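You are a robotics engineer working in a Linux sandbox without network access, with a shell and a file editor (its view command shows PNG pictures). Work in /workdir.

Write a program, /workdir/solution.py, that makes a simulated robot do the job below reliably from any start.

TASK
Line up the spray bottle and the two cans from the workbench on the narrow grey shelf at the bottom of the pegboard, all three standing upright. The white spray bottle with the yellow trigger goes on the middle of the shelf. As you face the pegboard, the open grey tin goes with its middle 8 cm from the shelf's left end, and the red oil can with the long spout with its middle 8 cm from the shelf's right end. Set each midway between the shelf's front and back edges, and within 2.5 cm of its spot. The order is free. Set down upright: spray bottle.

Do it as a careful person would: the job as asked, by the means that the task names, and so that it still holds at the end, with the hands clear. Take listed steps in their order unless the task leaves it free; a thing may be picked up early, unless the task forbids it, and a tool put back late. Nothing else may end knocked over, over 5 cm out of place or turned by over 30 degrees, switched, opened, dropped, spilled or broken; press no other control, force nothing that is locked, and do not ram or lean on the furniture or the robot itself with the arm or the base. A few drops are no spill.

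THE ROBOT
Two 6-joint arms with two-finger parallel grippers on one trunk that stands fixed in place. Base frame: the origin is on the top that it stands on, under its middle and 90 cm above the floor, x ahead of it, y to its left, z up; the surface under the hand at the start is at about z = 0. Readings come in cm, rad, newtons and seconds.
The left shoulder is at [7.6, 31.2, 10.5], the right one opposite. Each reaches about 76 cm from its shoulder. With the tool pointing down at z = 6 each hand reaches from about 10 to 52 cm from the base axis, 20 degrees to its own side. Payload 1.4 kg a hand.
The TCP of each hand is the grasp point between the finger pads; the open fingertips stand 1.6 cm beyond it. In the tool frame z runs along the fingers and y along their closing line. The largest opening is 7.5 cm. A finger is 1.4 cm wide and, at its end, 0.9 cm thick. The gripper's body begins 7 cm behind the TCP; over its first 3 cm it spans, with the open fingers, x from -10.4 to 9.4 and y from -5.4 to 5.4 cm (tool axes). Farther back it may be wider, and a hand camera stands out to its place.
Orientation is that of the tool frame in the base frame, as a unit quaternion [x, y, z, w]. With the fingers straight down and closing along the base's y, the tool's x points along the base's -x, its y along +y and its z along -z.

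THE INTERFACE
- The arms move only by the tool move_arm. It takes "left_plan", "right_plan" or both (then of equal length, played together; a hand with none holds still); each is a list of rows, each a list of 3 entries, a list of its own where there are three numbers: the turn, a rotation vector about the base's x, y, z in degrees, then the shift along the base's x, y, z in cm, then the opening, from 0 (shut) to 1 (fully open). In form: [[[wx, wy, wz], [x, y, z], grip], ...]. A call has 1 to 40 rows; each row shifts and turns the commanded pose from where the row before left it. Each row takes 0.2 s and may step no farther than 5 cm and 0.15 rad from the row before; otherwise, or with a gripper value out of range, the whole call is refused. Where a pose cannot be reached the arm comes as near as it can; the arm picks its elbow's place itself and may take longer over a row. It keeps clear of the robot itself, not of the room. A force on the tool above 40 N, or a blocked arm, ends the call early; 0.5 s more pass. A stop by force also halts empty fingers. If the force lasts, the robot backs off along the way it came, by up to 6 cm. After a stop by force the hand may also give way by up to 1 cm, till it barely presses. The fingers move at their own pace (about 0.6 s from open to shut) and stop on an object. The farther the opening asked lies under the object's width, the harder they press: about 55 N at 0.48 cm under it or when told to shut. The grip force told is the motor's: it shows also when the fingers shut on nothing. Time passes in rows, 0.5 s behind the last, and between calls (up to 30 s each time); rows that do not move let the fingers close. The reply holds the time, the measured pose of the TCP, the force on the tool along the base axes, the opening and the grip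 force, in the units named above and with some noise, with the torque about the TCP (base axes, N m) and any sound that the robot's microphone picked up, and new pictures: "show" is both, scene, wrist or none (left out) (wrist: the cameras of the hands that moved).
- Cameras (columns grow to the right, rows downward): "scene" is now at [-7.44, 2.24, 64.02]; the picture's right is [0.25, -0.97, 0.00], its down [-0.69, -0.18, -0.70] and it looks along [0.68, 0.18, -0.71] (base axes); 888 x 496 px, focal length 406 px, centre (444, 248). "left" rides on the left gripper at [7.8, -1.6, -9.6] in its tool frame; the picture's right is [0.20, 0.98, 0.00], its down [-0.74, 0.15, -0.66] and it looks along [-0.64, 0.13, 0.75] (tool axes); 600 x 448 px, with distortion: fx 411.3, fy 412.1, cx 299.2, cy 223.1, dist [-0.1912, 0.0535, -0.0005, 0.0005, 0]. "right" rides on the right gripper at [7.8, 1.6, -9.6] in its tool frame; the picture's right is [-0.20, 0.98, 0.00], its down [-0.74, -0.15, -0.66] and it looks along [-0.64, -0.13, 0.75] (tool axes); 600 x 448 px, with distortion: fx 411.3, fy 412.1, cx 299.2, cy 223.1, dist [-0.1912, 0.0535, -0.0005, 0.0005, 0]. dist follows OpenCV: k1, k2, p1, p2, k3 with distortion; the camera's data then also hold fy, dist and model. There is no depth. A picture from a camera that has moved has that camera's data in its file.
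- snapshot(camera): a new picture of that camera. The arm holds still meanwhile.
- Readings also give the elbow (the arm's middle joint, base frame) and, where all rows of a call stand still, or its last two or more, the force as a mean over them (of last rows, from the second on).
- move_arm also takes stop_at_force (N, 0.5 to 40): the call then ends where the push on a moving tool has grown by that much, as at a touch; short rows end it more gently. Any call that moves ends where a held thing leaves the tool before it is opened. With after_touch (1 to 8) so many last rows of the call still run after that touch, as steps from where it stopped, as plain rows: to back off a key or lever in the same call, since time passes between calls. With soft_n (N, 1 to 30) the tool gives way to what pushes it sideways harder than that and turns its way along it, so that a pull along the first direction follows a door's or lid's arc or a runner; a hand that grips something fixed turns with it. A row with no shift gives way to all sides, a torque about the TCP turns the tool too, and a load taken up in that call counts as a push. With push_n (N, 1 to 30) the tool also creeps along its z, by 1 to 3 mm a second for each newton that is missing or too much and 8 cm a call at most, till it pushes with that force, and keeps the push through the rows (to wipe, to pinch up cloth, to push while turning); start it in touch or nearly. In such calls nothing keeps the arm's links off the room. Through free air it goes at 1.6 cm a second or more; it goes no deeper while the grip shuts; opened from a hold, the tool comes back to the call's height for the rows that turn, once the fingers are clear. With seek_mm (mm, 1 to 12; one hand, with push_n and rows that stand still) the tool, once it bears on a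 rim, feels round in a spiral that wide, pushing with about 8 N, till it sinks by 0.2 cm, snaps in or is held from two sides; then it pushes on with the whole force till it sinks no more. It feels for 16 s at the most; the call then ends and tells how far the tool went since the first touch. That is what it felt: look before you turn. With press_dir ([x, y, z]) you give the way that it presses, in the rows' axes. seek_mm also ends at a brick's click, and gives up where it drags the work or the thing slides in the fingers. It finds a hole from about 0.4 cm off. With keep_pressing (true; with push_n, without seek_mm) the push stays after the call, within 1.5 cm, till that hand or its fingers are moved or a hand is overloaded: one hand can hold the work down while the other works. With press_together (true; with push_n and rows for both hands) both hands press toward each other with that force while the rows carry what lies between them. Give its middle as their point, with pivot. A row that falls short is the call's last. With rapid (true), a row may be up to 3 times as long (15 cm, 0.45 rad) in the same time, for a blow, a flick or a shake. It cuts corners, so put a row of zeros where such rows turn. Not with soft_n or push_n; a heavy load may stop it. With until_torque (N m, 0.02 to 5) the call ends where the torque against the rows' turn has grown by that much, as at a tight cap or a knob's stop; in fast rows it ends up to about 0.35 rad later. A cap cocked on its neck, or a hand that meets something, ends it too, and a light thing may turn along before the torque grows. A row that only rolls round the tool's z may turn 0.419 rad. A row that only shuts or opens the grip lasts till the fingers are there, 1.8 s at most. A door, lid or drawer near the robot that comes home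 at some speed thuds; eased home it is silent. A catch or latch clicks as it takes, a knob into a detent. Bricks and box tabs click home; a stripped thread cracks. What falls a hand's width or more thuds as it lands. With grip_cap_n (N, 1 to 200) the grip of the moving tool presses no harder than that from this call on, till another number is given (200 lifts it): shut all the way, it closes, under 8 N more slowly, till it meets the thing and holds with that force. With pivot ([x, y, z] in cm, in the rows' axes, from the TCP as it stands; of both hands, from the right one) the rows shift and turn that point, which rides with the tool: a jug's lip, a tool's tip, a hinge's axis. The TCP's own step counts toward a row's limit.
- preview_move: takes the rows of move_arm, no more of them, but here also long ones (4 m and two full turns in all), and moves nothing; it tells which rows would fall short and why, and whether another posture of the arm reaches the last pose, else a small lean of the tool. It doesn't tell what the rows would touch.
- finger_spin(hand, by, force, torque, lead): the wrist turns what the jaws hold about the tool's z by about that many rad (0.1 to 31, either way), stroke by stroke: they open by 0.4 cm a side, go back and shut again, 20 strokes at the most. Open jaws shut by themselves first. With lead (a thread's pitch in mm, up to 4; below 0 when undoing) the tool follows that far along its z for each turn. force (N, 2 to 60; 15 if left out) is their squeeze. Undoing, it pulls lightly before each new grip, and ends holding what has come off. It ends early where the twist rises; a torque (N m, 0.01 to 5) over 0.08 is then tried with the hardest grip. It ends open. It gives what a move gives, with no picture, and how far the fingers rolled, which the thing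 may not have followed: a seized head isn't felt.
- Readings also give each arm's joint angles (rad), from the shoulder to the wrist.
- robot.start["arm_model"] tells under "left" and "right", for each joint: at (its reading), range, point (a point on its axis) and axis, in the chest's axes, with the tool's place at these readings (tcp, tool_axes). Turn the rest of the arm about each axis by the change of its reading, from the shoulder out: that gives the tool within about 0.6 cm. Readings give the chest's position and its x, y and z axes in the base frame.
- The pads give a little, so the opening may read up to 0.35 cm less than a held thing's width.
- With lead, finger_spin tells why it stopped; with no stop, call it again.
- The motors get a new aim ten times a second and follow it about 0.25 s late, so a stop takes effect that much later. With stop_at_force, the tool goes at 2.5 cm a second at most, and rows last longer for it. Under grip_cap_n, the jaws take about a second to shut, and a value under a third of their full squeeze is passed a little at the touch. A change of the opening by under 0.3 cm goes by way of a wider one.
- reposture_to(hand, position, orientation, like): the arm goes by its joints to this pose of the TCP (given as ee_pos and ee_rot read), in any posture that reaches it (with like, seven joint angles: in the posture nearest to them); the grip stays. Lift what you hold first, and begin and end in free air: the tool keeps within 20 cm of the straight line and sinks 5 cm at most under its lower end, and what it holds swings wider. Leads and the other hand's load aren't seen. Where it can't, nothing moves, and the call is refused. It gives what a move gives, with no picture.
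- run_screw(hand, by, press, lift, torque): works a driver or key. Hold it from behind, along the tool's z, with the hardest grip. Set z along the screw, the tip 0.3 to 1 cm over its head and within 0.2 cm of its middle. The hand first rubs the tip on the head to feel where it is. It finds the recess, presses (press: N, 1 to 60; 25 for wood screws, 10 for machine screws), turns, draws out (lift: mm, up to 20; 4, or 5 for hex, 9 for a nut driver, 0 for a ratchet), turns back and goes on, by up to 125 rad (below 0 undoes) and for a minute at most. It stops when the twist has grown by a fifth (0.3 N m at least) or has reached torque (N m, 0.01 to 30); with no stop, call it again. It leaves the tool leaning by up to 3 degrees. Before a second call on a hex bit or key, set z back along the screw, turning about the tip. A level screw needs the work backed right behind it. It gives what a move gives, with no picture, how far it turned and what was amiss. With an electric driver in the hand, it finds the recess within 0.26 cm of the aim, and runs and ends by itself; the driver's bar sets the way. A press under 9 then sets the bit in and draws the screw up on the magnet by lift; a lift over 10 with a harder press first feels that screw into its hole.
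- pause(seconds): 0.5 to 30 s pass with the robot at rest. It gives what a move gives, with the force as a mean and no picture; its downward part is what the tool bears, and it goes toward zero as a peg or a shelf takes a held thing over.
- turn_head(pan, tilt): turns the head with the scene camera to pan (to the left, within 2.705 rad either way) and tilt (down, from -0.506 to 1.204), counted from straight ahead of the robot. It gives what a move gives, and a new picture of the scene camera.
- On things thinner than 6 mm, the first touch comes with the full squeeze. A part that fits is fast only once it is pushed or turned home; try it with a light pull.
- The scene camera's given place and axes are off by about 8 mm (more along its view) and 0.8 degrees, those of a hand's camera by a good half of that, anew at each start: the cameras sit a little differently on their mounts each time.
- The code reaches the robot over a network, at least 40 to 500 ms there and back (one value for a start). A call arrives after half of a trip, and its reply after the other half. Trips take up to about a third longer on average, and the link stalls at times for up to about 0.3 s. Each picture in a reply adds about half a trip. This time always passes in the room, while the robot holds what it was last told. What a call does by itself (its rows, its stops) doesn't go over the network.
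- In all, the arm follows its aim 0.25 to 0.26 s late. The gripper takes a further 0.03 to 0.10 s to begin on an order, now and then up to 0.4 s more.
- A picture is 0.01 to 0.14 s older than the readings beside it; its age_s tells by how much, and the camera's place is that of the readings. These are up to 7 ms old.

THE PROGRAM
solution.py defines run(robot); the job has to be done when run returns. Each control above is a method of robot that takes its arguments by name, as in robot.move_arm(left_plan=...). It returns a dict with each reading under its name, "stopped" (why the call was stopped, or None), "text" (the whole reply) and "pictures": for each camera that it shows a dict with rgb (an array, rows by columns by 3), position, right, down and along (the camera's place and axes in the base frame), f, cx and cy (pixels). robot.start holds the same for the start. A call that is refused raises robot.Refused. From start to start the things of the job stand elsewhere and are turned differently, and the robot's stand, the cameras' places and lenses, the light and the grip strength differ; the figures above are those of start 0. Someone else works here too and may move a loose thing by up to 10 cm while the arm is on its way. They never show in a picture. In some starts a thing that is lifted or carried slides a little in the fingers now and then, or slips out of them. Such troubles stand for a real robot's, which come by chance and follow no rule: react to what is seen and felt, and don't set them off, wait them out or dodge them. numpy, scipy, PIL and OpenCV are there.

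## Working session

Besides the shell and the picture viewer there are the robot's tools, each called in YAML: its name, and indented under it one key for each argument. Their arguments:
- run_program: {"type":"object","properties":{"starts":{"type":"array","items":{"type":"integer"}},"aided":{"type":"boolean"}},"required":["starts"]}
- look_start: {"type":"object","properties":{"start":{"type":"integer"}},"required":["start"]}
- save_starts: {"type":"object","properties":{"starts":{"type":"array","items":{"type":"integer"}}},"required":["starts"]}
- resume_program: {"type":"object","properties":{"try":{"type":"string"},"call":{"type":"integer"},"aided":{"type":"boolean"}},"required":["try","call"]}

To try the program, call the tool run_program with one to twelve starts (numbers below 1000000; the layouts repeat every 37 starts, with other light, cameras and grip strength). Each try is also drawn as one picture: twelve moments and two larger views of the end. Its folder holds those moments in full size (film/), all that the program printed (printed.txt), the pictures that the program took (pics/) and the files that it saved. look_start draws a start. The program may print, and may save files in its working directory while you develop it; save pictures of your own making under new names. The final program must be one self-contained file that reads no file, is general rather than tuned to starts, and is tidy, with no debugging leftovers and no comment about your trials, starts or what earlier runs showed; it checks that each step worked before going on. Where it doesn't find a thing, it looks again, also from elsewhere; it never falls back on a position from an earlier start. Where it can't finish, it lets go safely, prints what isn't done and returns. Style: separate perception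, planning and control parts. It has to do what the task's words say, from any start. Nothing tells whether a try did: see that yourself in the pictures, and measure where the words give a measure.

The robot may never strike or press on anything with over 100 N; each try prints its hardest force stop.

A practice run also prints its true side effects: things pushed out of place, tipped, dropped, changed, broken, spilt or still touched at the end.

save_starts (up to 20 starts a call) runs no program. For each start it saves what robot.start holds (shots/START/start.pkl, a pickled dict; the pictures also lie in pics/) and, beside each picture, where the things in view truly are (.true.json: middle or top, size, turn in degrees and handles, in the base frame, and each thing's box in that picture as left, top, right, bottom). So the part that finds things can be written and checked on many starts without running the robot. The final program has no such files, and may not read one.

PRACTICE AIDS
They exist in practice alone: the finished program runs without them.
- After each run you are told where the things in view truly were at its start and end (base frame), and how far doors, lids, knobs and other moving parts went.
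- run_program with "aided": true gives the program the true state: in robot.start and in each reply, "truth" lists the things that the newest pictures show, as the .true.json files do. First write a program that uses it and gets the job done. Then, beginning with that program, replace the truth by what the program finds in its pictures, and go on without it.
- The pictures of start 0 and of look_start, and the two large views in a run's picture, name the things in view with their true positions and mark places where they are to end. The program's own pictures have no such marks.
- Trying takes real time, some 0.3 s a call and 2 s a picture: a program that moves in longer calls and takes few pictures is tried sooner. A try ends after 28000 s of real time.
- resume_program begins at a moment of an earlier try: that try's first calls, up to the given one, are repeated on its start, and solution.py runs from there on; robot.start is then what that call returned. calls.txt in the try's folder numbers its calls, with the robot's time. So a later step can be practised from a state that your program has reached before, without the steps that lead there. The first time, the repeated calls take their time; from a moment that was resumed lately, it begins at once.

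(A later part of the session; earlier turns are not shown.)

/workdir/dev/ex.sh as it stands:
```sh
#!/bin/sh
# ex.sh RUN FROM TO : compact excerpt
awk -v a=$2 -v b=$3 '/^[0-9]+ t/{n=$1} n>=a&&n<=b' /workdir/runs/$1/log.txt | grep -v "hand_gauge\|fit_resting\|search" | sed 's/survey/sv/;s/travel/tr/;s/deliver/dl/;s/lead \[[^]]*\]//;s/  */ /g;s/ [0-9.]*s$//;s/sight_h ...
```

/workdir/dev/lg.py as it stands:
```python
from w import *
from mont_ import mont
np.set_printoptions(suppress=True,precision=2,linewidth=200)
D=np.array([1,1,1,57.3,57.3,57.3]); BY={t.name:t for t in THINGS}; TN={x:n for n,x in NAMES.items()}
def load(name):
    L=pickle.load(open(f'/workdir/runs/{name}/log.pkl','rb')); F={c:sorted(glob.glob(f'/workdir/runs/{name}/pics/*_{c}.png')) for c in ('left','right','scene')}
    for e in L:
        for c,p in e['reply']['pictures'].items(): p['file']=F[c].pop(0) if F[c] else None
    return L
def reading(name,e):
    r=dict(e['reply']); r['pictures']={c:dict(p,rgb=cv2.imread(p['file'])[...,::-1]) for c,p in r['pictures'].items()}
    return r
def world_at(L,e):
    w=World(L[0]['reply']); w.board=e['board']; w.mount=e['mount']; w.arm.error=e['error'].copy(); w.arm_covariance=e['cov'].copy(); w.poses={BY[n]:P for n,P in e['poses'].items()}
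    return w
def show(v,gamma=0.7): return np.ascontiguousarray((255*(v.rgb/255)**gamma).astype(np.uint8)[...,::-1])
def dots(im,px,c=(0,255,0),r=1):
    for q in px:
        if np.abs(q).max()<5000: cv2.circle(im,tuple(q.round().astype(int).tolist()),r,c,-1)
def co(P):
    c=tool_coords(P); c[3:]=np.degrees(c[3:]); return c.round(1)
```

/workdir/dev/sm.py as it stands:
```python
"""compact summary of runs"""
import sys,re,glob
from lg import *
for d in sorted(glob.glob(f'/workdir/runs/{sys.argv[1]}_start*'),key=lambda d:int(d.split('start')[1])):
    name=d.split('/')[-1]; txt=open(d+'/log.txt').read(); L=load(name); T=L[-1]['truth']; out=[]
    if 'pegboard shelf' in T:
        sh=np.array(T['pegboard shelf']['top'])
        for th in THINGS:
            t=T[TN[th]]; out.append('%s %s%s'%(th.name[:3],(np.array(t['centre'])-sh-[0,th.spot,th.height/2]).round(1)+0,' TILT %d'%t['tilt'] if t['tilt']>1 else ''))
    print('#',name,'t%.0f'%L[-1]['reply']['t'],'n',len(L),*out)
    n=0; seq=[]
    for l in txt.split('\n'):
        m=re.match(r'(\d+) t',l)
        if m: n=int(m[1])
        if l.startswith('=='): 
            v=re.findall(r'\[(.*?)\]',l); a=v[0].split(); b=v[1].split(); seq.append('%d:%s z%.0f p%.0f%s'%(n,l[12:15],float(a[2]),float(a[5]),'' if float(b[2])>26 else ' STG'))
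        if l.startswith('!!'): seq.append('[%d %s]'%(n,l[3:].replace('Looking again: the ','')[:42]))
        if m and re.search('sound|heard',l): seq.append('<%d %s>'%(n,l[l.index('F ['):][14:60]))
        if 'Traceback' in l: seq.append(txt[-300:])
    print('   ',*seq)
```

run_program:
  starts: [111,123,124,125,126,127,128,129,130,131]
  aided: true

```text
start 111: the program ran to its end; ended at 411 s after 201 calls; force stops 0; side effects: none; picture: runs/027_start111/film.png
truly, at the start (base frame, cm): degreaser spray bottle middle [33.8, 23.0, 11.2], turned 4.0 degrees; pegboard shelf top [47.7, 27.0, 25.8], turned -90.0 degrees; nut tin middle [46.8, 35.2, 3.0], turned 96.0 degrees; oil can middle [33.8, -3.0, 9.4], turned -1.0 degrees; clogged sanding disc middle [25.0, -24.5, 0.1], turned -60.0 degrees; bench scale middle [42.3, -40.0, 0.9], turned -90.0 degrees; bench scale tare button middle [33.7, -45.5, 1.9], slid to -0.0 (shut 0.0, open 0.2); degreaser spray bottle trigger middle [30.7, 22.8, 18.0], turned to -0.0 degrees (shut 0.0, open 20.0); ink pad lid middle [31.6, -58.9, 0.2], turned to 180.0 degrees (shut 0.0, open 180.0)
truly, at the end (base frame, cm): degreaser spray bottle middle [47.0, 27.1, 37.0], turned 0.0 degrees; pegboard shelf top [47.7, 27.0, 25.8], turned -90.0 degrees; nut tin middle [47.6, 42.7, 28.8], turned 107.0 degrees; oil can middle [48.1, 11.2, 35.2], turned 69.0 degrees; clogged sanding disc middle [25.0, -24.5, 0.1], turned -60.0 degrees; bench scale middle [42.3, -40.0, 0.9], turned -90.0 degrees; bench scale tare button middle [33.7, -45.5, 1.9], slid to -0.0 (shut 0.0, open 0.2); degreaser spray bottle trigger middle [44.0, 27.1, 43.8], turned to -0.0 degrees (shut 0.0, open 20.0); ink pad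 lid middle [31.6, -58.9, 0.2], turned to 180.0 degrees (shut 0.0, open 180.0); masking tape middle [50.2, 58.7, 61.8], turned 79.0 degrees
truly, parts that move: bench scale tare button slides from 0 (shut) to 2 (open) mm: -0 at the start, -0 to -0 on the way, -0 at the end; degreaser spray bottle trigger turns from 0 (shut) to 20 (open) degrees: -0 at the start, -0 to -0 on the way, -0 at the end; ink pad lid turns from 0 (shut) to 180 (open) degrees: 180 at the start, 180 to 180 on the way, 180 at the end; socket switch turns from -7 (shut) to 7 (open) degrees: -7 at the start, -7 to -7 on the way, -7 at the end; second socket switch turns from -7 (shut) to 7 (open) degrees: 7 at the start, 7 to 7 on the way, 7 at the end
Looking again: the hand camera does not show the grey tin.
Looking again: the grey tin is not where it was thought to be.
Looking again: the grey tin has slid in the fingers.

start 123: the program ran to its end; ended at 264 s after 144 calls; force stops 0; side effects: none; picture: runs/027_start123/film.png
truly, at the start (base frame, cm): degreaser spray bottle middle [44.8, 29.9, 11.2], turned 0.0 degrees; pegboard shelf top [52.7, 37.0, 25.8], turned -90.0 degrees; nut tin middle [44.1, 41.2, 3.0], turned 86.0 degrees; oil can middle [38.1, 14.9, 9.4], turned -107.0 degrees; bench scale tare button middle [38.7, -35.5, 1.9], slid to -0.0 (shut 0.0, open 0.2); bench scale middle [47.3, -30.0, 0.9], turned -90.0 degrees; socket switch middle [58.4, -35.5, 18.7], turned to -7.0 degrees (shut -7.0, open 7.0); clogged sanding disc middle [30.0, -14.5, 0.1], turned -60.0 degrees; ink pad lid middle [36.6, -48.9, 0.2], turned to 180.0 degrees (shut 0.0, open 180.0); ink pad middle [36.6, -56.0, 0.7], turned 0.0 degrees; degreaser spray bottle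 trigger middle [41.7, 29.9, 18.0], turned to -0.0 degrees (shut 0.0, open 20.0)
truly, at the end (base frame, cm): degreaser spray bottle middle [52.2, 37.1, 37.0], turned 0.0 degrees; pegboard shelf top [52.7, 37.0, 25.8], turned -90.0 degrees; nut tin middle [53.0, 53.0, 28.8], turned 100.0 degrees; oil can middle [52.8, 21.2, 35.2], turned -77.0 degrees; bench scale tare button middle [38.7, -35.5, 1.9], slid to -0.0 (shut 0.0, open 0.2); bench scale middle [47.3, -30.0, 0.9], turned -90.0 degrees; socket switch middle [58.4, -35.5, 18.7], turned to -7.0 degrees (shut -7.0, open 7.0); clogged sanding disc middle [30.0, -14.5, 0.1], turned -60.0 degrees; ink pad lid middle [36.6, -48.9, 0.2], turned to 180.0 degrees (shut 0.0, open 180.0); degreaser spray bottle trigger middle [49.1, 37.1, 43.8], turned to -0.0 degrees (shut 0.0, open 20.0); ink pad middle [36.6, -56.0, 0.7], turned 0.0 degrees; blue backing pad middle [47.3, -27.0, 55.0], turned 30.0 degrees
truly, parts that move: bench scale tare button slides from 0 (shut) to 2 (open) mm: -0 at the start, -0 to -0 on the way, -0 at the end; socket switch turns from -7 (shut) to 7 (open) degrees: -7 at the start, -7 to -7 on the way, -7 at the end; ink pad lid turns from 0 (shut) to 180 (open) degrees: 180 at the start, 180 to 180 on the way, 180 at the end; degreaser spray bottle trigger turns from 0 (shut) to 20 (open) degrees: -0 at the start, -0 to -0 on the way, -0 at the end

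start 124: the program ran to its end; ended at 377 s after 198 calls; force stops 0; side effects: none; picture: runs/027_start124/film.png
truly, at the start (base frame, cm): degreaser spray bottle middle [40.9, 28.8, 11.2], turned 0.0 degrees; pegboard shelf top [47.7, 42.0, 25.8], turned -90.0 degrees; nut tin middle [22.5, 47.7, 3.0], turned 84.0 degrees; oil can middle [23.5, 18.1, 9.4], turned -170.0 degrees; bench scale middle [42.3, -25.0, 0.9], turned -90.0 degrees; bench scale tare button middle [33.7, -30.5, 1.9], slid to -0.0 (shut 0.0, open 0.2); socket switch middle [53.4, -30.5, 18.7], turned to -7.0 degrees (shut -7.0, open 7.0); second socket switch middle [53.4, -33.5, 18.7], turned to 7.0 degrees (shut -7.0, open 7.0); clogged sanding disc middle [25.0, -9.5, 0.1], turned -60.0 degrees; degreaser spray bottle trigger middle [37.8, 28.8, 18.0], turned to -0.0 degrees (shut 0.0, open 20.0); ink pad lid middle [31.6, -43.9, 0.2], turned to 180.0 degrees (shut 0.0, open 180.0)
truly, at the end (base frame, cm): degreaser spray bottle middle [47.2, 42.0, 37.0], turned 10.0 degrees; pegboard shelf top [47.7, 42.0, 25.8], turned -90.0 degrees; nut tin middle [47.9, 58.0, 28.8], turned 28.0 degrees; oil can middle [48.1, 26.0, 35.2], turned -150.0 degrees; bench scale middle [42.3, -25.0, 0.9], turned -90.0 degrees; bench scale tare button middle [33.7, -30.5, 1.9], slid to -0.0 (shut 0.0, open 0.2); socket switch middle [53.4, -30.5, 18.7], turned to -7.0 degrees (shut -7.0, open 7.0); second socket switch middle [53.4, -33.5, 18.7], turned to 7.0 degrees (shut -7.0, open 7.0); degreaser spray bottle trigger middle [44.1, 41.4, 43.8], turned to -0.0 degrees (shut 0.0, open 20.0); clogged sanding disc middle [25.0, -9.5, 0.1], turned -60.0 degrees; ink pad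 lid middle [31.6, -43.9, 0.2], turned to 180.0 degrees (shut 0.0, open 180.0); spanner middle [50.8, 25.6, 57.2], turned 168.0 degrees; blue backing pad middle [42.3, -22.0, 55.0], turned 30.0 degrees
truly, parts that move: bench scale tare button slides from 0 (shut) to 2 (open) mm: -0 at the start, -0 to -0 on the way, -0 at the end; socket switch turns from -7 (shut) to 7 (open) degrees: -7 at the start, -7 to -7 on the way, -7 at the end; second socket switch turns from -7 (shut) to 7 (open) degrees: 7 at the start, 7 to 7 on the way, 7 at the end; degreaser spray bottle trigger turns from 0 (shut) to 20 (open) degrees: -0 at the start, -0 to -0 on the way, -0 at the end; ink pad lid turns from 0 (shut) to 180 (open) degrees: 180 at the start, 180 to 180 on the way, 180 at the end
Looking again: a move ended early (the arm fell short).

start 125: the program ran to its end; ended at 282 s after 150 calls; force stops 0; side effects: none; picture: runs/027_start125/film.png
truly, at the start (base frame, cm): degreaser spray bottle middle [34.6, 37.7, 11.2], turned 0.0 degrees; pegboard shelf top [47.7, 42.0, 25.8], turned -90.0 degrees; nut tin middle [27.2, 48.9, 3.0], turned 171.0 degrees; oil can middle [27.9, 18.0, 9.4], turned -86.0 degrees; bench scale middle [42.3, -25.0, 0.9], turned -90.0 degrees; degreaser spray bottle trigger middle [31.5, 37.7, 18.0], turned to -0.0 degrees (shut 0.0, open 20.0); bench scale tare button middle [33.7, -30.5, 1.9], slid to -0.0 (shut 0.0, open 0.2); clogged sanding disc middle [25.0, -9.5, 0.1], turned -60.0 degrees; ink pad lid middle [31.6, -43.9, 0.2], turned to 180.0 degrees (shut 0.0, open 180.0)
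truly, at the end (base frame, cm): degreaser spray bottle middle [47.0, 41.8, 37.0], turned 17.0 degrees; pegboard shelf top [47.7, 42.0, 25.8], turned -90.0 degrees; nut tin middle [47.9, 57.9, 28.8], turned 132.0 degrees; oil can middle [47.8, 26.1, 35.2], turned -57.0 degrees; bench scale middle [42.3, -25.0, 0.9], turned -90.0 degrees; bench scale tare button middle [33.7, -30.5, 1.9], slid to -0.0 (shut 0.0, open 0.2); socket switch middle [53.4, -30.5, 18.7], turned to -7.0 degrees (shut -7.0, open 7.0); second socket switch middle [53.4, -33.5, 18.7], turned to 7.0 degrees (shut -7.0, open 7.0); degreaser spray bottle trigger middle [44.0, 40.9, 43.8], turned to -0.0 degrees (shut 0.0, open 20.0); clogged sanding disc middle [25.0, -9.5, 0.1], turned -60.0 degrees; ink pad lid middle [31.6, -43.9, 0.2], turned to 180.0 degrees (shut 0.0, open 180.0); spanner middle [50.8, 25.6, 57.2], turned 168.0 degrees; blue backing pad middle [42.3, -22.0, 55.0], turned 30.0 degrees; measuring jug middle [42.8, -64.0, 7.3], turned -120.0 degrees
truly, parts that move: degreaser spray bottle trigger turns from 0 (shut) to 20 (open) degrees: -0 at the start, -0 to -0 on the way, -0 at the end; bench scale tare button slides from 0 (shut) to 2 (open) mm: -0 at the start, -0 to -0 on the way, -0 at the end; ink pad lid turns from 0 (shut) to 180 (open) degrees: 180 at the start, 180 to 180 on the way, 180 at the end; socket switch turns from -7 (shut) to 7 (open) degrees: -7 at the start, -7 to -7 on the way, -7 at the end; second socket switch turns from -7 (shut) to 7 (open) degrees: 7 at the start, 7 to 7 on the way, 7 at the end

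start 126: the program ran to its end; ended at 366 s after 183 calls; force stops 0; side effects: none; picture: runs/027_start126/film.png
truly, at the start (base frame, cm): degreaser spray bottle middle [31.6, 34.8, 11.2], turned -1.0 degrees; nut tin middle [49.2, 38.8, 3.0], turned -8.0 degrees; oil can middle [29.0, 16.7, 9.4], turned 4.0 degrees; degreaser spray bottle trigger middle [28.6, 34.9, 18.0], turned to -0.0 degrees (shut 0.0, open 20.0); bench scale tare button middle [38.7, -35.5, 1.9], slid to -0.0 (shut 0.0, open 0.2); bench scale middle [47.3, -30.0, 0.9], turned -90.0 degrees; clogged sanding disc middle [30.0, -14.5, 0.1], turned -60.0 degrees; ink pad lid middle [36.6, -48.9, 0.2], turned to 180.0 degrees (shut 0.0, open 180.0); ink pad middle [36.6, -56.0, 0.7], turned 0.0 degrees
truly, at the end (base frame, cm): degreaser spray bottle middle [52.2, 37.0, 37.0], turned -1.0 degrees; pegboard shelf top [52.7, 37.0, 25.8], turned -90.0 degrees; nut tin middle [52.6, 52.7, 28.8], turned 35.0 degrees; oil can middle [52.9, 21.3, 35.2], turned 89.0 degrees; bench scale tare button middle [38.7, -35.5, 1.9], slid to -0.0 (shut 0.0, open 0.2); bench scale middle [47.3, -30.0, 0.9], turned -90.0 degrees; clogged sanding disc middle [30.0, -14.5, 0.1], turned -60.0 degrees; ink pad lid middle [36.6, -48.9, 0.2], turned to 180.0 degrees (shut 0.0, open 180.0); degreaser spray bottle trigger middle [49.1, 37.1, 43.8], turned to -0.0 degrees (shut 0.0, open 20.0); ink pad middle [36.6, -56.0, 0.7], turned 0.0 degrees; blue backing pad middle [47.3, -27.0, 55.0], turned 30.0 degrees
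truly, parts that move: degreaser spray bottle trigger turns from 0 (shut) to 20 (open) degrees: -0 at the start, -0 to -0 on the way, -0 at the end; bench scale tare button slides from 0 (shut) to 2 (open) mm: -0 at the start, -0 to -0 on the way, -0 at the end; ink pad lid turns from 0 (shut) to 180 (open) degrees: 180 at the start, 180 to 180 on the way, 180 at the end; socket switch turns from -7 (shut) to 7 (open) degrees: -7 at the start, -7 to -7 on the way, -7 at the end; second socket switch turns from -7 (shut) to 7 (open) degrees: 7 at the start, 7 to 7 on the way, 7 at the end

start 127: the program ran to its end; ended at 503 s after 232 calls; force stops 0; side effects: none; picture: runs/027_start127/film.png
truly, at the start (base frame, cm): degreaser spray bottle middle [25.0, 14.1, 11.2], turned 0.0 degrees; pegboard shelf top [52.7, 27.0, 25.8], turned -90.0 degrees; nut tin middle [43.6, 28.0, 3.0], turned 94.0 degrees; oil can middle [41.0, -6.9, 9.4], turned 102.0 degrees; clogged sanding disc middle [30.0, -24.5, 0.1], turned -60.0 degrees; bench scale middle [47.3, -40.0, 0.9], turned -90.0 degrees; degreaser spray bottle trigger middle [21.9, 14.1, 18.0], turned to -0.0 degrees (shut 0.0, open 20.0); bench scale tare button middle [38.7, -45.5, 1.9], slid to -0.0 (shut 0.0, open 0.2); socket switch middle [58.4, -45.5, 18.7], turned to -7.0 degrees (shut -7.0, open 7.0)
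truly, at the end (base frame, cm): degreaser spray bottle middle [52.1, 27.1, 37.0], turned 0.0 degrees; pegboard shelf top [52.7, 27.0, 25.8], turned -90.0 degrees; nut tin middle [52.9, 42.9, 28.8], turned 117.0 degrees; oil can middle [53.0, 11.2, 35.2], turned -154.0 degrees; clogged sanding disc middle [30.0, -24.5, 0.1], turned -60.0 degrees; bench scale middle [47.3, -40.0, 0.9], turned -90.0 degrees; bench scale tare button middle [38.7, -45.5, 1.9], slid to -0.0 (shut 0.0, open 0.2); socket switch middle [58.4, -45.5, 18.7], turned to -7.0 degrees (shut -7.0, open 7.0); degreaser spray bottle trigger middle [49.1, 27.0, 43.8], turned to -0.0 degrees (shut 0.0, open 20.0); masking tape middle [55.2, 58.8, 61.8], turned 79.0 degrees
truly, parts that move: degreaser spray bottle trigger turns from 0 (shut) to 20 (open) degrees: -0 at the start, -0 to -0 on the way, -0 at the end; bench scale tare button slides from 0 (shut) to 2 (open) mm: -0 at the start, -0 to -0 on the way, -0 at the end; socket switch turns from -7 (shut) to 7 (open) degrees: -7 at the start, -7 to -7 on the way, -7 at the end; second socket switch turns from -7 (shut) to 7 (open) degrees: 7 at the start, 7 to 7 on the way, 7 at the end
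Looking again: a move ended early (stopped in row 1 (left hand): the held thing left the tool; the commanded pose is now the measured one).
Looking again: the oil can is not in the fingers.
Looking again: the oil can is not where it was thought to be.

start 128: the program ran to its end; ended at 420 s after 203 calls; force stops 0; side effects: none; picture: runs/027_start128/film.png
truly, at the start (base frame, cm): degreaser spray bottle middle [36.3, 14.9, 11.2], turned 0.0 degrees; pegboard shelf top [47.7, 27.0, 25.8], turned -90.0 degrees; nut tin middle [32.1, 30.4, 3.0], turned 7.0 degrees; oil can middle [36.7, -8.8, 9.4], turned -92.0 degrees; clogged sanding disc middle [25.0, -24.5, 0.1], turned -60.0 degrees; bench scale middle [42.3, -40.0, 0.9], turned -90.0 degrees; degreaser spray bottle trigger middle [33.2, 14.9, 18.0], turned to -0.0 degrees (shut 0.0, open 20.0)
truly, at the end (base frame, cm): degreaser spray bottle middle [47.1, 27.0, 37.0], turned 2.0 degrees; pegboard shelf top [47.7, 27.0, 25.8], turned -90.0 degrees; nut tin middle [48.0, 42.9, 28.8], turned 39.0 degrees; oil can middle [48.2, 11.0, 35.2], turned -61.0 degrees; clogged sanding disc middle [25.0, -24.5, 0.1], turned -60.0 degrees; bench scale middle [42.3, -40.0, 0.9], turned -90.0 degrees; degreaser spray bottle trigger middle [44.0, 26.9, 43.8], turned to -0.0 degrees (shut 0.0, open 20.0)
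truly, parts that move: degreaser spray bottle trigger turns from 0 (shut) to 20 (open) degrees: -0 at the start, -0 to -0 on the way, -0 at the end; socket switch turns from -7 (shut) to 7 (open) degrees: -7 at the start, -7 to -7 on the way, -7 at the end
Looking again: the grey tin has slid in the fingers.
Looking again: a move ended early (stopped in row 8 (left hand): the held thing left the tool; the commanded pose is now the measured one).
Looking again: the grey tin is not in the fingers.
Looking again: the grey tin is not where it was thought to be.

start 129: the program ran to its end; ended at 290 s after 159 calls; force stops 0; side effects: none; picture: runs/027_start129/film.png
truly, at the start (base frame, cm): degreaser spray bottle middle [45.1, 19.0, 11.2], turned 0.0 degrees; pegboard shelf top [52.7, 27.0, 25.8], turned -90.0 degrees; nut tin middle [35.8, 32.9, 3.0], turned -4.0 degrees; oil can middle [46.9, 3.7, 9.4], turned -14.0 degrees; degreaser spray bottle trigger middle [42.0, 19.0, 18.0], turned to -0.0 degrees (shut 0.0, open 20.0); clogged sanding disc middle [30.0, -24.5, 0.1], turned -60.0 degrees; bench scale middle [47.3, -40.0, 0.9], turned -90.0 degrees; bench scale tare button middle [38.7, -45.5, 1.9], slid to -0.0 (shut 0.0, open 0.2); socket switch middle [58.4, -45.5, 18.7], turned to -7.0 degrees (shut -7.0, open 7.0); ink pad lid middle [36.6, -58.9, 0.2], turned to 180.0 degrees (shut 0.0, open 180.0); rubber stamp middle [26.8, -63.0, 3.9], turned -90.0 degrees; ink pad middle [36.6, -66.0, 0.7], turned 0.0 degrees; blue backing pad middle [47.3, -37.0, 55.0], turned 30.0 degrees
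truly, at the end (base frame, cm): degreaser spray bottle middle [52.1, 27.2, 37.0], turned -2.0 degrees; pegboard shelf top [52.7, 27.0, 25.8], turned -90.0 degrees; nut tin middle [53.0, 43.2, 28.8], turned 15.0 degrees; oil can middle [52.8, 11.1, 35.2], turned 62.0 degrees; clogged sanding disc middle [30.0, -24.5, 0.1], turned -60.0 degrees; bench scale middle [47.3, -40.0, 0.9], turned -90.0 degrees; bench scale tare button middle [38.7, -45.5, 1.9], slid to -0.0 (shut 0.0, open 0.2); socket switch middle [58.4, -45.5, 18.7], turned to -7.0 degrees (shut -7.0, open 7.0); ink pad lid middle [36.6, -58.9, 0.2], turned to 180.0 degrees (shut 0.0, open 180.0); degreaser spray bottle trigger middle [49.1, 27.3, 43.8], turned to -0.0 degrees (shut 0.0, open 20.0); rubber stamp middle [26.8, -63.0, 3.9], turned -90.0 degrees; ink pad middle [36.6, -66.0, 0.7], turned 0.0 degrees; blue backing pad middle [47.3, -37.0, 55.0], turned 30.0 degrees; masking tape middle [55.2, 58.8, 61.8], turned 79.0 degrees
truly, parts that move: degreaser spray bottle trigger turns from 0 (shut) to 20 (open) degrees: -0 at the start, -0 to -0 on the way, -0 at the end; bench scale tare button slides from 0 (shut) to 2 (open) mm: -0 at the start, -0 to -0 on the way, -0 at the end; socket switch turns from -7 (shut) to 7 (open) degrees: -7 at the start, -7 to -7 on the way, -7 at the end; ink pad lid turns from 0 (shut) to 180 (open) degrees: 180 at the start, 180 to 180 on the way, 180 at the end; second socket switch turns from -7 (shut) to 7 (open) degrees: 7 at the start, 7 to 7 on the way, 7 at the end

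start 130: the program ran to its end; ended at 928 s after 445 calls; force stops 0; side effects: none; picture: runs/027_start130/film.png
truly, at the start (base frame, cm): degreaser spray bottle middle [31.6, 20.1, 11.2], turned 0.0 degrees; pegboard shelf top [52.7, 22.0, 25.8], turned -90.0 degrees; nut tin middle [47.0, 26.9, 3.0], turned 98.0 degrees; oil can middle [46.4, 2.5, 9.4], turned 167.0 degrees; degreaser spray bottle trigger middle [28.5, 20.1, 18.0], turned to -0.0 degrees (shut 0.0, open 20.0); clogged sanding disc middle [30.0, -29.5, 0.1], turned -60.0 degrees; bench scale middle [47.3, -45.0, 0.9], turned -90.0 degrees; ink pad lid middle [36.6, -63.9, 0.2], turned to 180.0 degrees (shut 0.0, open 180.0); rubber stamp middle [26.8, -68.0, 3.9], turned -90.0 degrees; blue backing pad middle [47.3, -42.0, 55.0], turned 30.0 degrees; ink pad middle [36.6, -71.0, 0.7], turned 0.0 degrees
truly, at the end (base frame, cm): degreaser spray bottle middle [52.7, 20.8, 37.0], turned 5.0 degrees; pegboard shelf top [52.7, 22.0, 25.8], turned -90.0 degrees; nut tin middle [47.0, 26.9, 3.0], turned 98.0 degrees; oil can middle [53.2, 5.7, 35.2], turned -105.0 degrees; clogged sanding disc middle [30.0, -29.5, 0.1], turned -60.0 degrees; bench scale middle [47.3, -45.0, 0.9], turned -90.0 degrees; bench scale tare button middle [38.7, -50.5, 1.9], slid to -0.0 (shut 0.0, open 0.2); degreaser spray bottle trigger middle [49.6, 20.6, 43.8], turned to -0.0 degrees (shut 0.0, open 20.0); masking tape middle [55.2, 53.8, 61.8], turned 79.0 degrees; blue backing pad middle [47.3, -42.0, 55.0], turned 30.0 degrees
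truly, parts that move: degreaser spray bottle trigger turns from 0 (shut) to 20 (open) degrees: -0 at the start, -0 to -0 on the way, -0 at the end; ink pad lid turns from 0 (shut) to 180 (open) degrees: 180 at the start, 180 to 180 on the way, 180 at the end; bench scale tare button slides from 0 (shut) to 2 (open) mm: -0 at the start, -0 to -0 on the way, -0 at the end; socket switch turns from -7 (shut) to 7 (open) degrees: -7 at the start, -7 to -7 on the way, -7 at the end; second socket switch turns from -7 (shut) to 7 (open) degrees: 7 at the start, 7 to 7 on the way, 7 at the end
Looking again: a move ended early (stopped in row 9 (left hand): the held thing left the tool; the commanded pose is now the measured one).
Looking again: the oil can is not in the fingers.
Looking again: the oil can is not where it was thought to be.
Looking again: the spray bottle has not come down flat.
Looking again: the spray bottle has not come down flat.
Looking again: the spray bottle has not come down flat.
Looking again: the spray bottle has not come down flat.
Looking again: the spray bottle has not come down flat.
Looking again: the spray bottle has not come down flat.
Looking again: the spray bottle has not come down flat.
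Looking again: the spray bottle has not come down flat.
Looking again: the spray bottle has not come down flat.
Looking again: the spray bottle has not come down flat.
Looking again: the spray bottle has not come down flat.
Looking again: the spray bottle has not come down flat.
Looking again: the spray bottle has not come down flat.
Looking again: the spray bottle has not come down flat.
Not done: the grey tin does not stand on its spot.

start 131: the program ran to its end; ended at 270 s after 142 calls; force stops 0; side effects: none; picture: runs/027_start131/film.png
truly, at the start (base frame, cm): degreaser spray bottle middle [39.8, 14.1, 11.2], turned 0.0 degrees; pegboard shelf top [52.7, 27.0, 25.8], turned -90.0 degrees; nut tin middle [50.6, 26.1, 3.0], turned -85.0 degrees; oil can middle [45.4, -1.0, 9.4], turned -179.0 degrees; clogged sanding disc middle [30.0, -24.5, 0.1], turned -60.0 degrees; bench scale middle [47.3, -40.0, 0.9], turned -90.0 degrees; degreaser spray bottle trigger middle [36.7, 14.1, 18.0], turned to -0.0 degrees (shut 0.0, open 20.0); bench scale tare button middle [38.7, -45.5, 1.9], slid to -0.0 (shut 0.0, open 0.2); ink pad lid middle [36.6, -58.9, 0.2], turned to 180.0 degrees (shut 0.0, open 180.0); rubber stamp middle [26.8, -63.0, 3.9], turned -90.0 degrees; ink pad middle [36.6, -66.0, 0.7], turned 0.0 degrees; blue backing pad middle [47.3, -37.0, 55.0], turned 30.0 degrees
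truly, at the end (base frame, cm): degreaser spray bottle middle [52.3, 27.0, 37.0], turned 0.0 degrees; pegboard shelf top [52.7, 27.0, 25.8], turned -90.0 degrees; nut tin middle [53.0, 42.8, 28.8], turned -92.0 degrees; oil can middle [52.9, 11.1, 35.2], turned -96.0 degrees; clogged sanding disc middle [30.0, -24.5, 0.1], turned -60.0 degrees; bench scale middle [47.3, -40.0, 0.9], turned -90.0 degrees; bench scale tare button middle [38.7, -45.5, 1.9], slid to -0.0 (shut 0.0, open 0.2); socket switch middle [58.4, -45.5, 18.7], turned to -7.0 degrees (shut -7.0, open 7.0); ink pad lid middle [36.6, -58.9, 0.2], turned to 180.0 degrees (shut 0.0, open 180.0); degreaser spray bottle trigger middle [49.3, 27.0, 43.8], turned to -0.0 degrees (shut 0.0, open 20.0); ink pad middle [36.6, -66.0, 0.7], turned 0.0 degrees; blue backing pad middle [47.3, -37.0, 55.0], turned 30.0 degrees; masking tape middle [55.2, 58.8, 61.8], turned 79.0 degrees
truly, parts that move: degreaser spray bottle trigger turns from 0 (shut) to 20 (open) degrees: -0 at the start, -0 to -0 on the way, -0 at the end; bench scale tare button slides from 0 (shut) to 2 (open) mm: -0 at the start, -0 to -0 on the way, -0 at the end; ink pad lid turns from 0 (shut) to 180 (open) degrees: 180 at the start, 180 to 180 on the way, 180 at the end; socket switch turns from -7 (shut) to 7 (open) degrees: -7 at the start, -7 to -7 on the way, -7 at the end; second socket switch turns from -7 (shut) to 7 (open) degrees: 7 at the start, 7 to 7 on the way, 7 at the end
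```

```bash
cd /workdir/dev; export OMP_NUM_THREADS=1; python sm.py 027 | cut -c1-260 | grep -A1 "111\|124\|130"; n=$(grep -B6 -m1 "come down flat" ../runs/027_start130/log.txt | grep -o '^[0-9]* t' | tail -1 | cut -d' ' -f1); ./ex.sh 027_start130 $((n-32)) $((n+18)) | cut -c1-135
```

```text
# 027_start111 t411 n 202 gre [-0.1 -0.3  0. ] spr [-0.7  0.1  0.1] oil [0.4 0.2 0.1]
    7:oil z10 p15 53:gre z5 p27 [60 hand camera does not show the grey tin.] [62 grey tin is not where it was thought to be] 67:gre z5 p33 [87 grey tin has slid in the fingers.] 112:spr z20 p45 STG 153:spr z14 p-4
--
# 027_start124 t377 n 199 gre [0.2 0.  0. ] spr [-0.5  0.   0.1] oil [0.4 0.  0.1]
    13:spr z14 p-4 58:gre z5 p30 [96 Looking again: a move ended early (the arm] 106:gre z5 p30 153:oil z12 p10
--
    7:spr z14 p-4 51:gre z5 p36 [69 grey tin has slid in the fingers.] 86:gre z5 p36 [105 Looking again: a move ended early (stopped] [106 grey tin is not in the fingers.] [109 grey tin is not where it was thought to be] 111:gre z5 p36 154:oil z10 p5
# 027_start129 t290 n 160 gre [0.3 0.2 0. ] spr [-0.6  0.2  0.1] oil [0.1 0.1 0.1]
--
# 027_start130 t928 n 446 gre [ -5.7 -11.1 -25.8] spr [ 0.  -1.2  0.1] oil [ 0.5 -0.3  0.1]
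    15:oil z10 p5 <43 ] stopped in row 9 (left hand): the held thing> [43 Looking again: a move ended early (stopped] [44 oil can is not in the fingers.] [46 oil can is not where it was thought to be.] 60:oil z10 p5 120:spr z20 p45 STG 154:spr z14 p-4 [199 spr
167  sight spr q0.74 s0.39 err [ 0.1 -0.08 -0.04] tilt 0.0/0 yaw 0 true [39.4, 13.6, 11.2]
168 t347 advance/pick rows 6 [39.9 12.8 14. 0.2 0.1 -4. ] w 7.48 F [-2. 1. 1.] 
170  sight spr q0.57 s0.42 err [ 0.13 -0.08 -0.07] tilt 0.0/0 yaw -0 true [39.4, 13.6, 11.2]
171 t350 advance/pick rows 2 [40.1 12.8 14.2 0.1 -0.3 -4.2] w 2.8 F [ 1. -2. 0.] 
172  H spr q0.53 s0.32 err [ 0.09 -0.09 -0.24] tilt 0.1/0 yaw -0 true [39.4, 13.5, 11.3] ng1 grip [ 0.1 0. 0.1 -0.4 -0.2 0.2]
173 t355 advance/pick rows 12 [40.2 12.9 16.4 0.1 -0.2 -3.8] w 2.76 F [-0. -1. -8.] 
174  H spr q0.58 s0.55 err [ 0.13 -0.13 0.03] tilt 1.0/0 yaw -1 true [39.5, 13.5, 12.9] ng2 grip [-0.1 0. 0.2 0.3 -0.4 -0.2]
175 t360 advance/dl/tr rows 10 [39.3 14.6 26.4 2.1 -0. -4. ] w 2.69 F [-1. -1. -7.] 
176  H spr q0.30 s0.30 err [0.44 0.06 0.51] tilt 2.6/2 yaw -2 true [38.9, 15.2, 21.9] ng2 grip [-0.4 -0. 0.8 -0.3 3.1 -0.1]
177 t365 advance/dl/tr rows 11 [38.4 17.6 37.6 2.1 0.3 -4.2] w 2.69 F [-1. 1. -8.] 
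178  H spr q0.37 s0.35 err [ 0.44 -0.02 0.49] tilt 3.3/3 yaw -2 true [38.1, 18.4, 33.3] ng2 grip [-0.4 -0. 0.8 -0.3 3.1 -0.1]
179 t370 advance/dl/tr rows 10 [43.1 21.2 43.2 0.2 0.8 -3.9] w 2.69 F [-2. 0. -8.] 
180  H spr q0.39 s0.33 err [0.47 0.06 0.48] tilt 2.9/3 yaw -1 true [42.7, 21.8, 38.9] ng2 grip [-0.4 -0. 0.8 -0.3 3.1 -0.1]
181 t374 advance/dl rows 6 [42.8 21.1 44.1 0. 0.1 -0.9] w 2.69 F [-1. 1. -9.] 
184  H spr q0.37 s0.37 err [1.01 0.13 0.91] tilt 2.5/1 yaw -2 true [41.8, 21.9, 40.1] ng2 grip [-0.8 -0.1 0.4 -0.5 5.7 0.4]
185 t380 advance/dl rows 5 [41.9 21.4 44.1 -0.1 -0.9 1.7] w 2.69 F [ -1. 0. -10.] 
187  H spr q0.35 s0.37 err [1.08 0.05 0.84] tilt 0.3/3 yaw -2 true [41.1, 21.9, 39.8] ng2 grip [-0.8 -0.1 0.4 -0.5 5.7 0.4]
188 t387 advance/dl rows 19 [51.7 21.3 43.7 0.1 -0.7 2.6] w 2.69 F [-4. 1. -9.] 
190  H spr q0.34 s0.33 err [1.1 0.16 0.84] tilt 0.7/4 yaw -1 true [51.0, 21.6, 39.7] ng2 grip [-0.8 -0.1 0.4 -0.5 5.7 0.4]
191 t392 advance/dl rows 6 [52. 21. 42.6 -0.1 -0.7 1.6] w 2.69 F [ 4. -0. -1.] 
193  H spr q0.34 s0.34 err [0.72 0.14 0.64] tilt 0.7/3 yaw -2 true [51.0, 21.7, 38.3] ng2 grip [-0.5 -0. 0.6 -1.3 4.9 0.9]
194 t396 advance/dl rows 4 [52. 21.4 42.7 0.1 -1. 0.9] w 2.69 F [-4. 0. -9.] 
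196  H spr q0.37 s0.36 err [0.69 0.12 0.62] tilt 0.3/2 yaw -3 true [51.4, 21.9, 38.6] ng2 grip [-0.5 -0. 0.6 -1.3 4.9 0.9]
197 t402 advance/dl rows 9 [52.1 21.4 41.4 0. -1.4 -0.6] w 2.69 F [ 1. 0. -1.] 
198 t405 advance/dl rows 11 [52.2 21.4 41.1 0.1 -1.3 -0.9] w 2.69 F [ 2. -1. 5.] 
199  H spr q0.39 s0.33 err [0.64 0.1 0.67] tilt 2.4/2 yaw -3 true [51.7, 21.9, 37.1] ng2 grip [-0.5 -0. 0.6 -1.3 4.9 0.9]
!! Looking again: the spray bottle has not come down flat.
200  H spr q0.37 s0.34 err [0.65 0.09 0.68] tilt 2.5/2 yaw -3 true [51.7, 21.9, 37.1] ng2 grip [-0.5 -0. 0.6 -1.3 4.9 0.9]
201 t411 advance/dl/tr/back_out rows 12 [52.5 21.2 43.9 0.1 -0.8 1.2] w 2.69 F [-2. 0. -9.] 
203 t416 advance/dl/tr rows 9 [45.5 16.8 48.3 7.3 -1.2 1.2] w 2.69 F [ 1. 0. -7.] 
204  H spr q0.49 s0.32 err [0.66 0.19 0.66] tilt 0.8/2 yaw -3 true [44.9, 17.3, 43.8] ng2 grip [-0.5 -0. 0.6 -1.3 4.9 0.9]
205 t420 advance/dl/tr rows 10 [42.3 21.3 43.8 0.5 -1.2 1.9] w 2.69 F [-0. -0. -4.] 
206  H spr q0.35 s0.36 err [0.64 0.08 0.62] tilt 1.1/3 yaw -3 true [41.4, 21.8, 39.4] ng2 grip [-0.5 -0. 0.6 -1.3 4.9 0.9]
207 t424 advance/dl rows 5 [42.3 21.2 43.7 0.2 -1.1 1.9] w 2.69 F [-1. 1. -9.] 
210  H spr q0.36 s0.35 err [1.04 0.17 0.93] tilt 2.3/2 yaw -3 true [41.7, 21.9, 40.0] ng2 grip [-0.8 -0.1 0.4 -1.5 7. 1.4]
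211 t430 advance/dl rows 5 [42.1 21.4 44.4 -0.2 -1.3 1.9] w 2.69 F [ -2. 1. -10.] 
213  H spr q0.34 s0.37 err [1.12 0.08 0.89] tilt 0.3/4 yaw -3 true [41.2, 21.9, 39.7] ng2 grip [-0.8 -0.1 0.4 -1.5 7. 1.4]
214 t438 advance/dl rows 20 [51.8 21.2 43.8 0.1 -1.4 3.4] w 2.69 F [-4. -0. -9.] 
217  H spr q0.36 s0.36 err [1.14 0.16 0.91] tilt 0.7/5 yaw -3 true [51.0, 21.7, 39.4] ng2 grip [-0.8 -0.1 0.4 -1.5 7. 1.4]
```

```bash
cd /workdir && wc -l parts/* && cat parts/50_job.py
```

```text
  433 parts/10_base.py
  177 parts/20_see.py
  249 parts/22_fit.py
  243 parts/24_world.py
  488 parts/30_plan.py
   98 parts/40_hand.py
  254 parts/50_job.py
 1942 total


HEAD_POSES = [(0.35, 0.7), (0.35, 1.1), (0.35, 0.45), (0.7, 0.7), (0.0, 0.7), (-0.4, 0.8)]
MOST_STEPS, MOST_MISHAPS = 50, 14
LEG_STEPS = 11


class Job:
    """Fetches one thing after the other, and looks again after every step."""

    def __init__(self, robot):
        self.robot, self.world = robot, World(robot.start)
        self.hand = Hand(robot, self.world.arm)
        self.transfer = None        # the transfer under way
        self.grip = None            # the tool's pose in the frame of the thing that it holds
        self.way_out = None         # where the tool goes straight to before it is free to travel

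    # ---- Looking -----------------------------------------------------------------

    def turn_head(self, pan, tilt):
        self.hand.reading.update(self.robot.turn_head(pan=pan, tilt=tilt))
        return self.world.head_gauge(self.hand.reading)

    def find_board(self):
        if not any(self.turn_head(*pose) for pose in HEAD_POSES):
            raise Mishap("the pegboard was not found")

    def check_things(self, gauge):
        """Make sure that the things which are not in the hand still stand as they did."""
        before = {thing: pose for thing, pose in self.world.poses.items()
                  if self.grip is None or thing is not self.transfer.thing}
        self.world.update([gauge], before)
        for thing, pose in before.items():
            if thing not in self.world.poses or distance(pose, self.world.poses[thing]) > 1.2:
                raise Mishap(f"the {thing.name} is not where it was thought to be")

    def check_grip(self, gauges):
        """Find how the thing lies in the fingers now.  True if it has slid enough to matter."""
        thing, before = self.transfer.thing, self.grip
        if self.hand.sensed("grip_width") < 0.15:
            self.grip = None
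            self.hand.bear(0.0)
            self.world.let_fall(thing)
            raise Mishap(f"the {thing.name} is not in the fingers")
        if self.world.tool_doubt(self.hand.reading)[:3].max() > 0.35:
            gauges = gauges[:1]
        fit = self.world.sight_held(thing, self.grip, gauges, self.hand.reading)
        self.grip = inverse(fit.pose) @ self.hand.pose
        self.world.poses[thing] = fit.pose
        slide = np.abs(apply(inverse(before), thing.outline) - apply(inverse(self.grip), thing.outline)).max()
        return slide > 1.5 or secure(thing, before) != secure(thing, self.grip)

    def sight(self, rest, gauge):
        """Where the thing to be taken stands, as the hand camera sees it."""
        fit = self.world.sight(self.transfer.thing, rest, gauge, self.hand.reading)
        if fit.quality < POOR_FIT or fit.seen < 0.12:
            raise Mishap(f"the hand camera does not show the {self.transfer.thing.name}")
        return fit.pose

    def look(self):
        """Look with both cameras; the hand's picture tells where the tool truly is."""
        if self.world.mount is None:
            return [None, self.world.head_gauge(self.hand.look("scene"))]
        reading = self.hand.look("both")
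        return [self.world.hand_gauge(reading), self.world.head_gauge(reading)]

    def watch(self):
        """Look, and give up the present plan if anything has moved."""
        gauges = self.look()
        if self.grip is not None and self.check_grip(gauges):
            raise Mishap(f"the {self.transfer.thing.name} has slid in the fingers")
        self.check_things(gauges[1])
        return gauges

    def survey(self):
        """Go to a lookout and find the things from there; if need be, from other places too."""
        unseen = list(THINGS)
        for lookout in look_poses(self.world):
            self.travel(lookout, self.rise())
            if self.world.mount is None:
                self.world.calibrate_mount(self.hand.look("wrist"))
            self.world.recount_holes()
            unseen = self.world.update(self.look()[1:], unseen, thorough=True)
            if not unseen:
                return
        for pose in HEAD_POSES[1:]:
            unseen = self.world.update([self.turn_head(*pose)], unseen, thorough=True)
            if not unseen:
                break
        self.turn_head(*HEAD_POSES[0])

    # ---- Moving ------------------------------------------------------------------

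    def back_out(self):
        if self.way_out is not None:
            way_out, self.way_out = self.way_out, None
            self.hand.move(way_out, 0.7, 0.5)

    def rise(self):
        """Take the empty hand above whatever may stand unseen.  Gives the height that it clears."""
        self.back_out()
        way = plan_rise(Space(self.world, self.hand.opening), self.hand.pose, BOTTLE.height)
        if way is None:
            return 0.0
        if len(way) > 1:
            self.hand.follow(way[1:], 1.2)
        return BOTTLE.height

    def travel(self, goal, floor=0.0):
        """Go to a pose by a planned route, and look after every leg of it."""
        self.back_out()
        if self.grip is None:
            route = plan_route(Space(self.world, self.hand.opening, floor=floor), self.hand.pose, goal)
        else:
            space = Space(self.world, self.transfer.hold.width, self.transfer.thing)
            route = plan_route(space, self.hand.pose, goal, inverse(self.grip))
        if not route:
            raise Mishap("no free way was found")
        for count, leg in enumerate(np.array_split(route, len(route) // LEG_STEPS + 1)):
            if count:
                self.watch()
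            self.hand.follow(leg, 2.0 if self.grip is None else 1.5)
            self.hand.trim_command()
            self.hand.settle(leg[-1], 0.8)

    def pick(self):
        """Come to the thing, steering by the hand camera, and grip it."""
        world, hand, (_, thing, hold, grasp, _) = self.world, self.hand, self.transfer
        rest = world.poses[thing]
        world.vain_grasps.append(rest @ grasp)
        hand.set_opening(opening_at(hold, rest))
        entry = best_entries(Space(world, hand.opening, thing), rest[None], (rest @ grasp)[None])[0][0]
        self.travel(entry)
        approach = entry[:3, 3] - (rest @ grasp)[:3, 3]
        rest = self.sight(rest, self.watch()[0])
        for share in (1.0, 0.5, 0.0):
            for _ in range(3):
                self.way_out = shift(approach) @ rest @ grasp
                hand.move(shift(share * approach) @ rest @ grasp, 0.8, 0.2)
                if share < 1:
                    rest = self.sight(rest, world.hand_gauge(hand.look("wrist")))
                if distance(shift(share * approach) @ rest @ grasp, hand.pose) < 0.3 + 0.4 * share:
                    break
        if distance(rest @ grasp, hand.pose) > 0.8:
            raise Mishap(f"the hand does not get to the {thing.name}")
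        self.grip = inverse(rest) @ hand.pose
        hand.set_opening(0.0)
        self.check_grip([world.hand_gauge(hand.look("wrist"))])
        world.vain_grasps.clear()
        self.way_out = None
        hand.bear(thing.weight)
        hand.move(raised(world, world.poses[thing]) @ self.grip, 0.6, 0.4)

    def deliver(self):
        """Carry the held thing to its place, or else to the bench, set it down and let go."""
        world, hand, (_, thing, hold, _, _) = self.world, self.hand, self.transfer
        no_rest = Mishap(f"the {thing.name} cannot be set down as it is held")
        self.check_grip(self.look())
        rest, stance = plan_delivery(world, self.transfer, self.grip)
        if rest is None:
            raise no_rest
        spot = spot_under(rest)
        self.travel(standing_off(world, rest) @ self.grip)
        self.watch()
        for stage in (standing_off, raised, hovering):
            for _ in range(4):
                if distance(stage(world, rest), world.poses[thing]) < (0.3 if stage is hovering else 0.7):
                    break
                rest = plan_rest(world, hold, self.grip, spot, stance, rest @ self.grip)
                if rest is None:
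                    raise no_rest
                hand.move(stage(world, rest) @ self.grip, 0.6, 0.2)
                self.check_grip(self.look())
            self.way_out = None if stage is standing_off else raised(world, rest) @ self.grip
        hand.follow([rest @ self.grip], 0.4)
        hand.bear(0.0)
        hand.follow([shift(-0.3 * UP) @ rest @ self.grip], 0.4)
        self.check_grip(self.look())
        foot = thing.parts[0].rings[0]
        if (apply(world.poses[thing], foot) - apply(rest, foot))[:, 2].max() > 0.9:
            hand.bear(thing.weight)
            raise Mishap(f"the {thing.name} has not come down flat")
        self.release()

    def lower_in_place(self):
        """As a last resort, lower the held thing straight down till it bears, and let go."""
        thing = self.transfer.thing
        lowest = apply(self.hand.pose @ inverse(self.grip), thing.points)[:, 2].min()
        self.world.let_fall(thing)
        drop = lowest - surface_under(self.world.poses[thing])[2, 3]
        with suppress(Mishap):
            self.hand.follow([shift(-drop * UP) @ self.hand.pose], 0.5, stop_at_force=20)
        self.hand.bear(0.0)
        self.release()

    def release(self):
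        world, hand, thing = self.world, self.hand, self.transfer.thing
        rest = world.settled(thing, world.poses[thing])
        hand.set_opening(opening_at(self.transfer.hold, rest))
        self.grip, world.poses[thing] = None, rest
        self.way_out = best_entries(Space(world, hand.opening, thing), rest[None], hand.pose[None])[0][0]

    def advance(self):
        """Do the next transfer, or the rest of the present one.  False if nothing is left to do."""
        if self.grip is None:
            self.survey()
            things = [thing for thing in THINGS if not in_place(self.world, thing)]
            if not things:
                return False
            found = [thing for thing in things if thing in self.world.poses]
            self.transfer = choose_transfer(self.world, found)
            if self.transfer is None:
                raise Mishap("what is left is out of sight or out of reach")
            self.pick()
        self.deliver()
        return True

    def wind_up(self):
        """Set down on the bench what the hand still holds, and take the hand clear."""
        if self.grip is not None:
            spots = bench_spots(self.world)
            nearest = spots[np.argmin(distance(spots, self.hand.pose))]
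            self.transfer = self.transfer._replace(target=nearest @ turn(2, heading(self.transfer.target)))
            with suppress(Mishap):
                self.deliver()
        if self.grip is not None:
            self.lower_in_place()
        self.survey()

    def run(self):
        self.find_board()
        mishaps = 0
        for _ in range(MOST_STEPS):
            try:
                if not self.advance():
                    return
                mishaps = 0
            except Mishap as mishap:
                print(f"Looking again: {mishap}.")
                mishaps += 1
                if mishaps == MOST_MISHAPS:
                    break
        self.wind_up()


def run(robot):
    job = Job(robot)
    try:
        job.run()
    except Mishap as mishap:
        print(f"Stopped: {mishap}.")
    for thing in THINGS:
        if not in_place(job.world, thing):
            print(f"Not done: the {thing.name} does not stand on its spot.")
```

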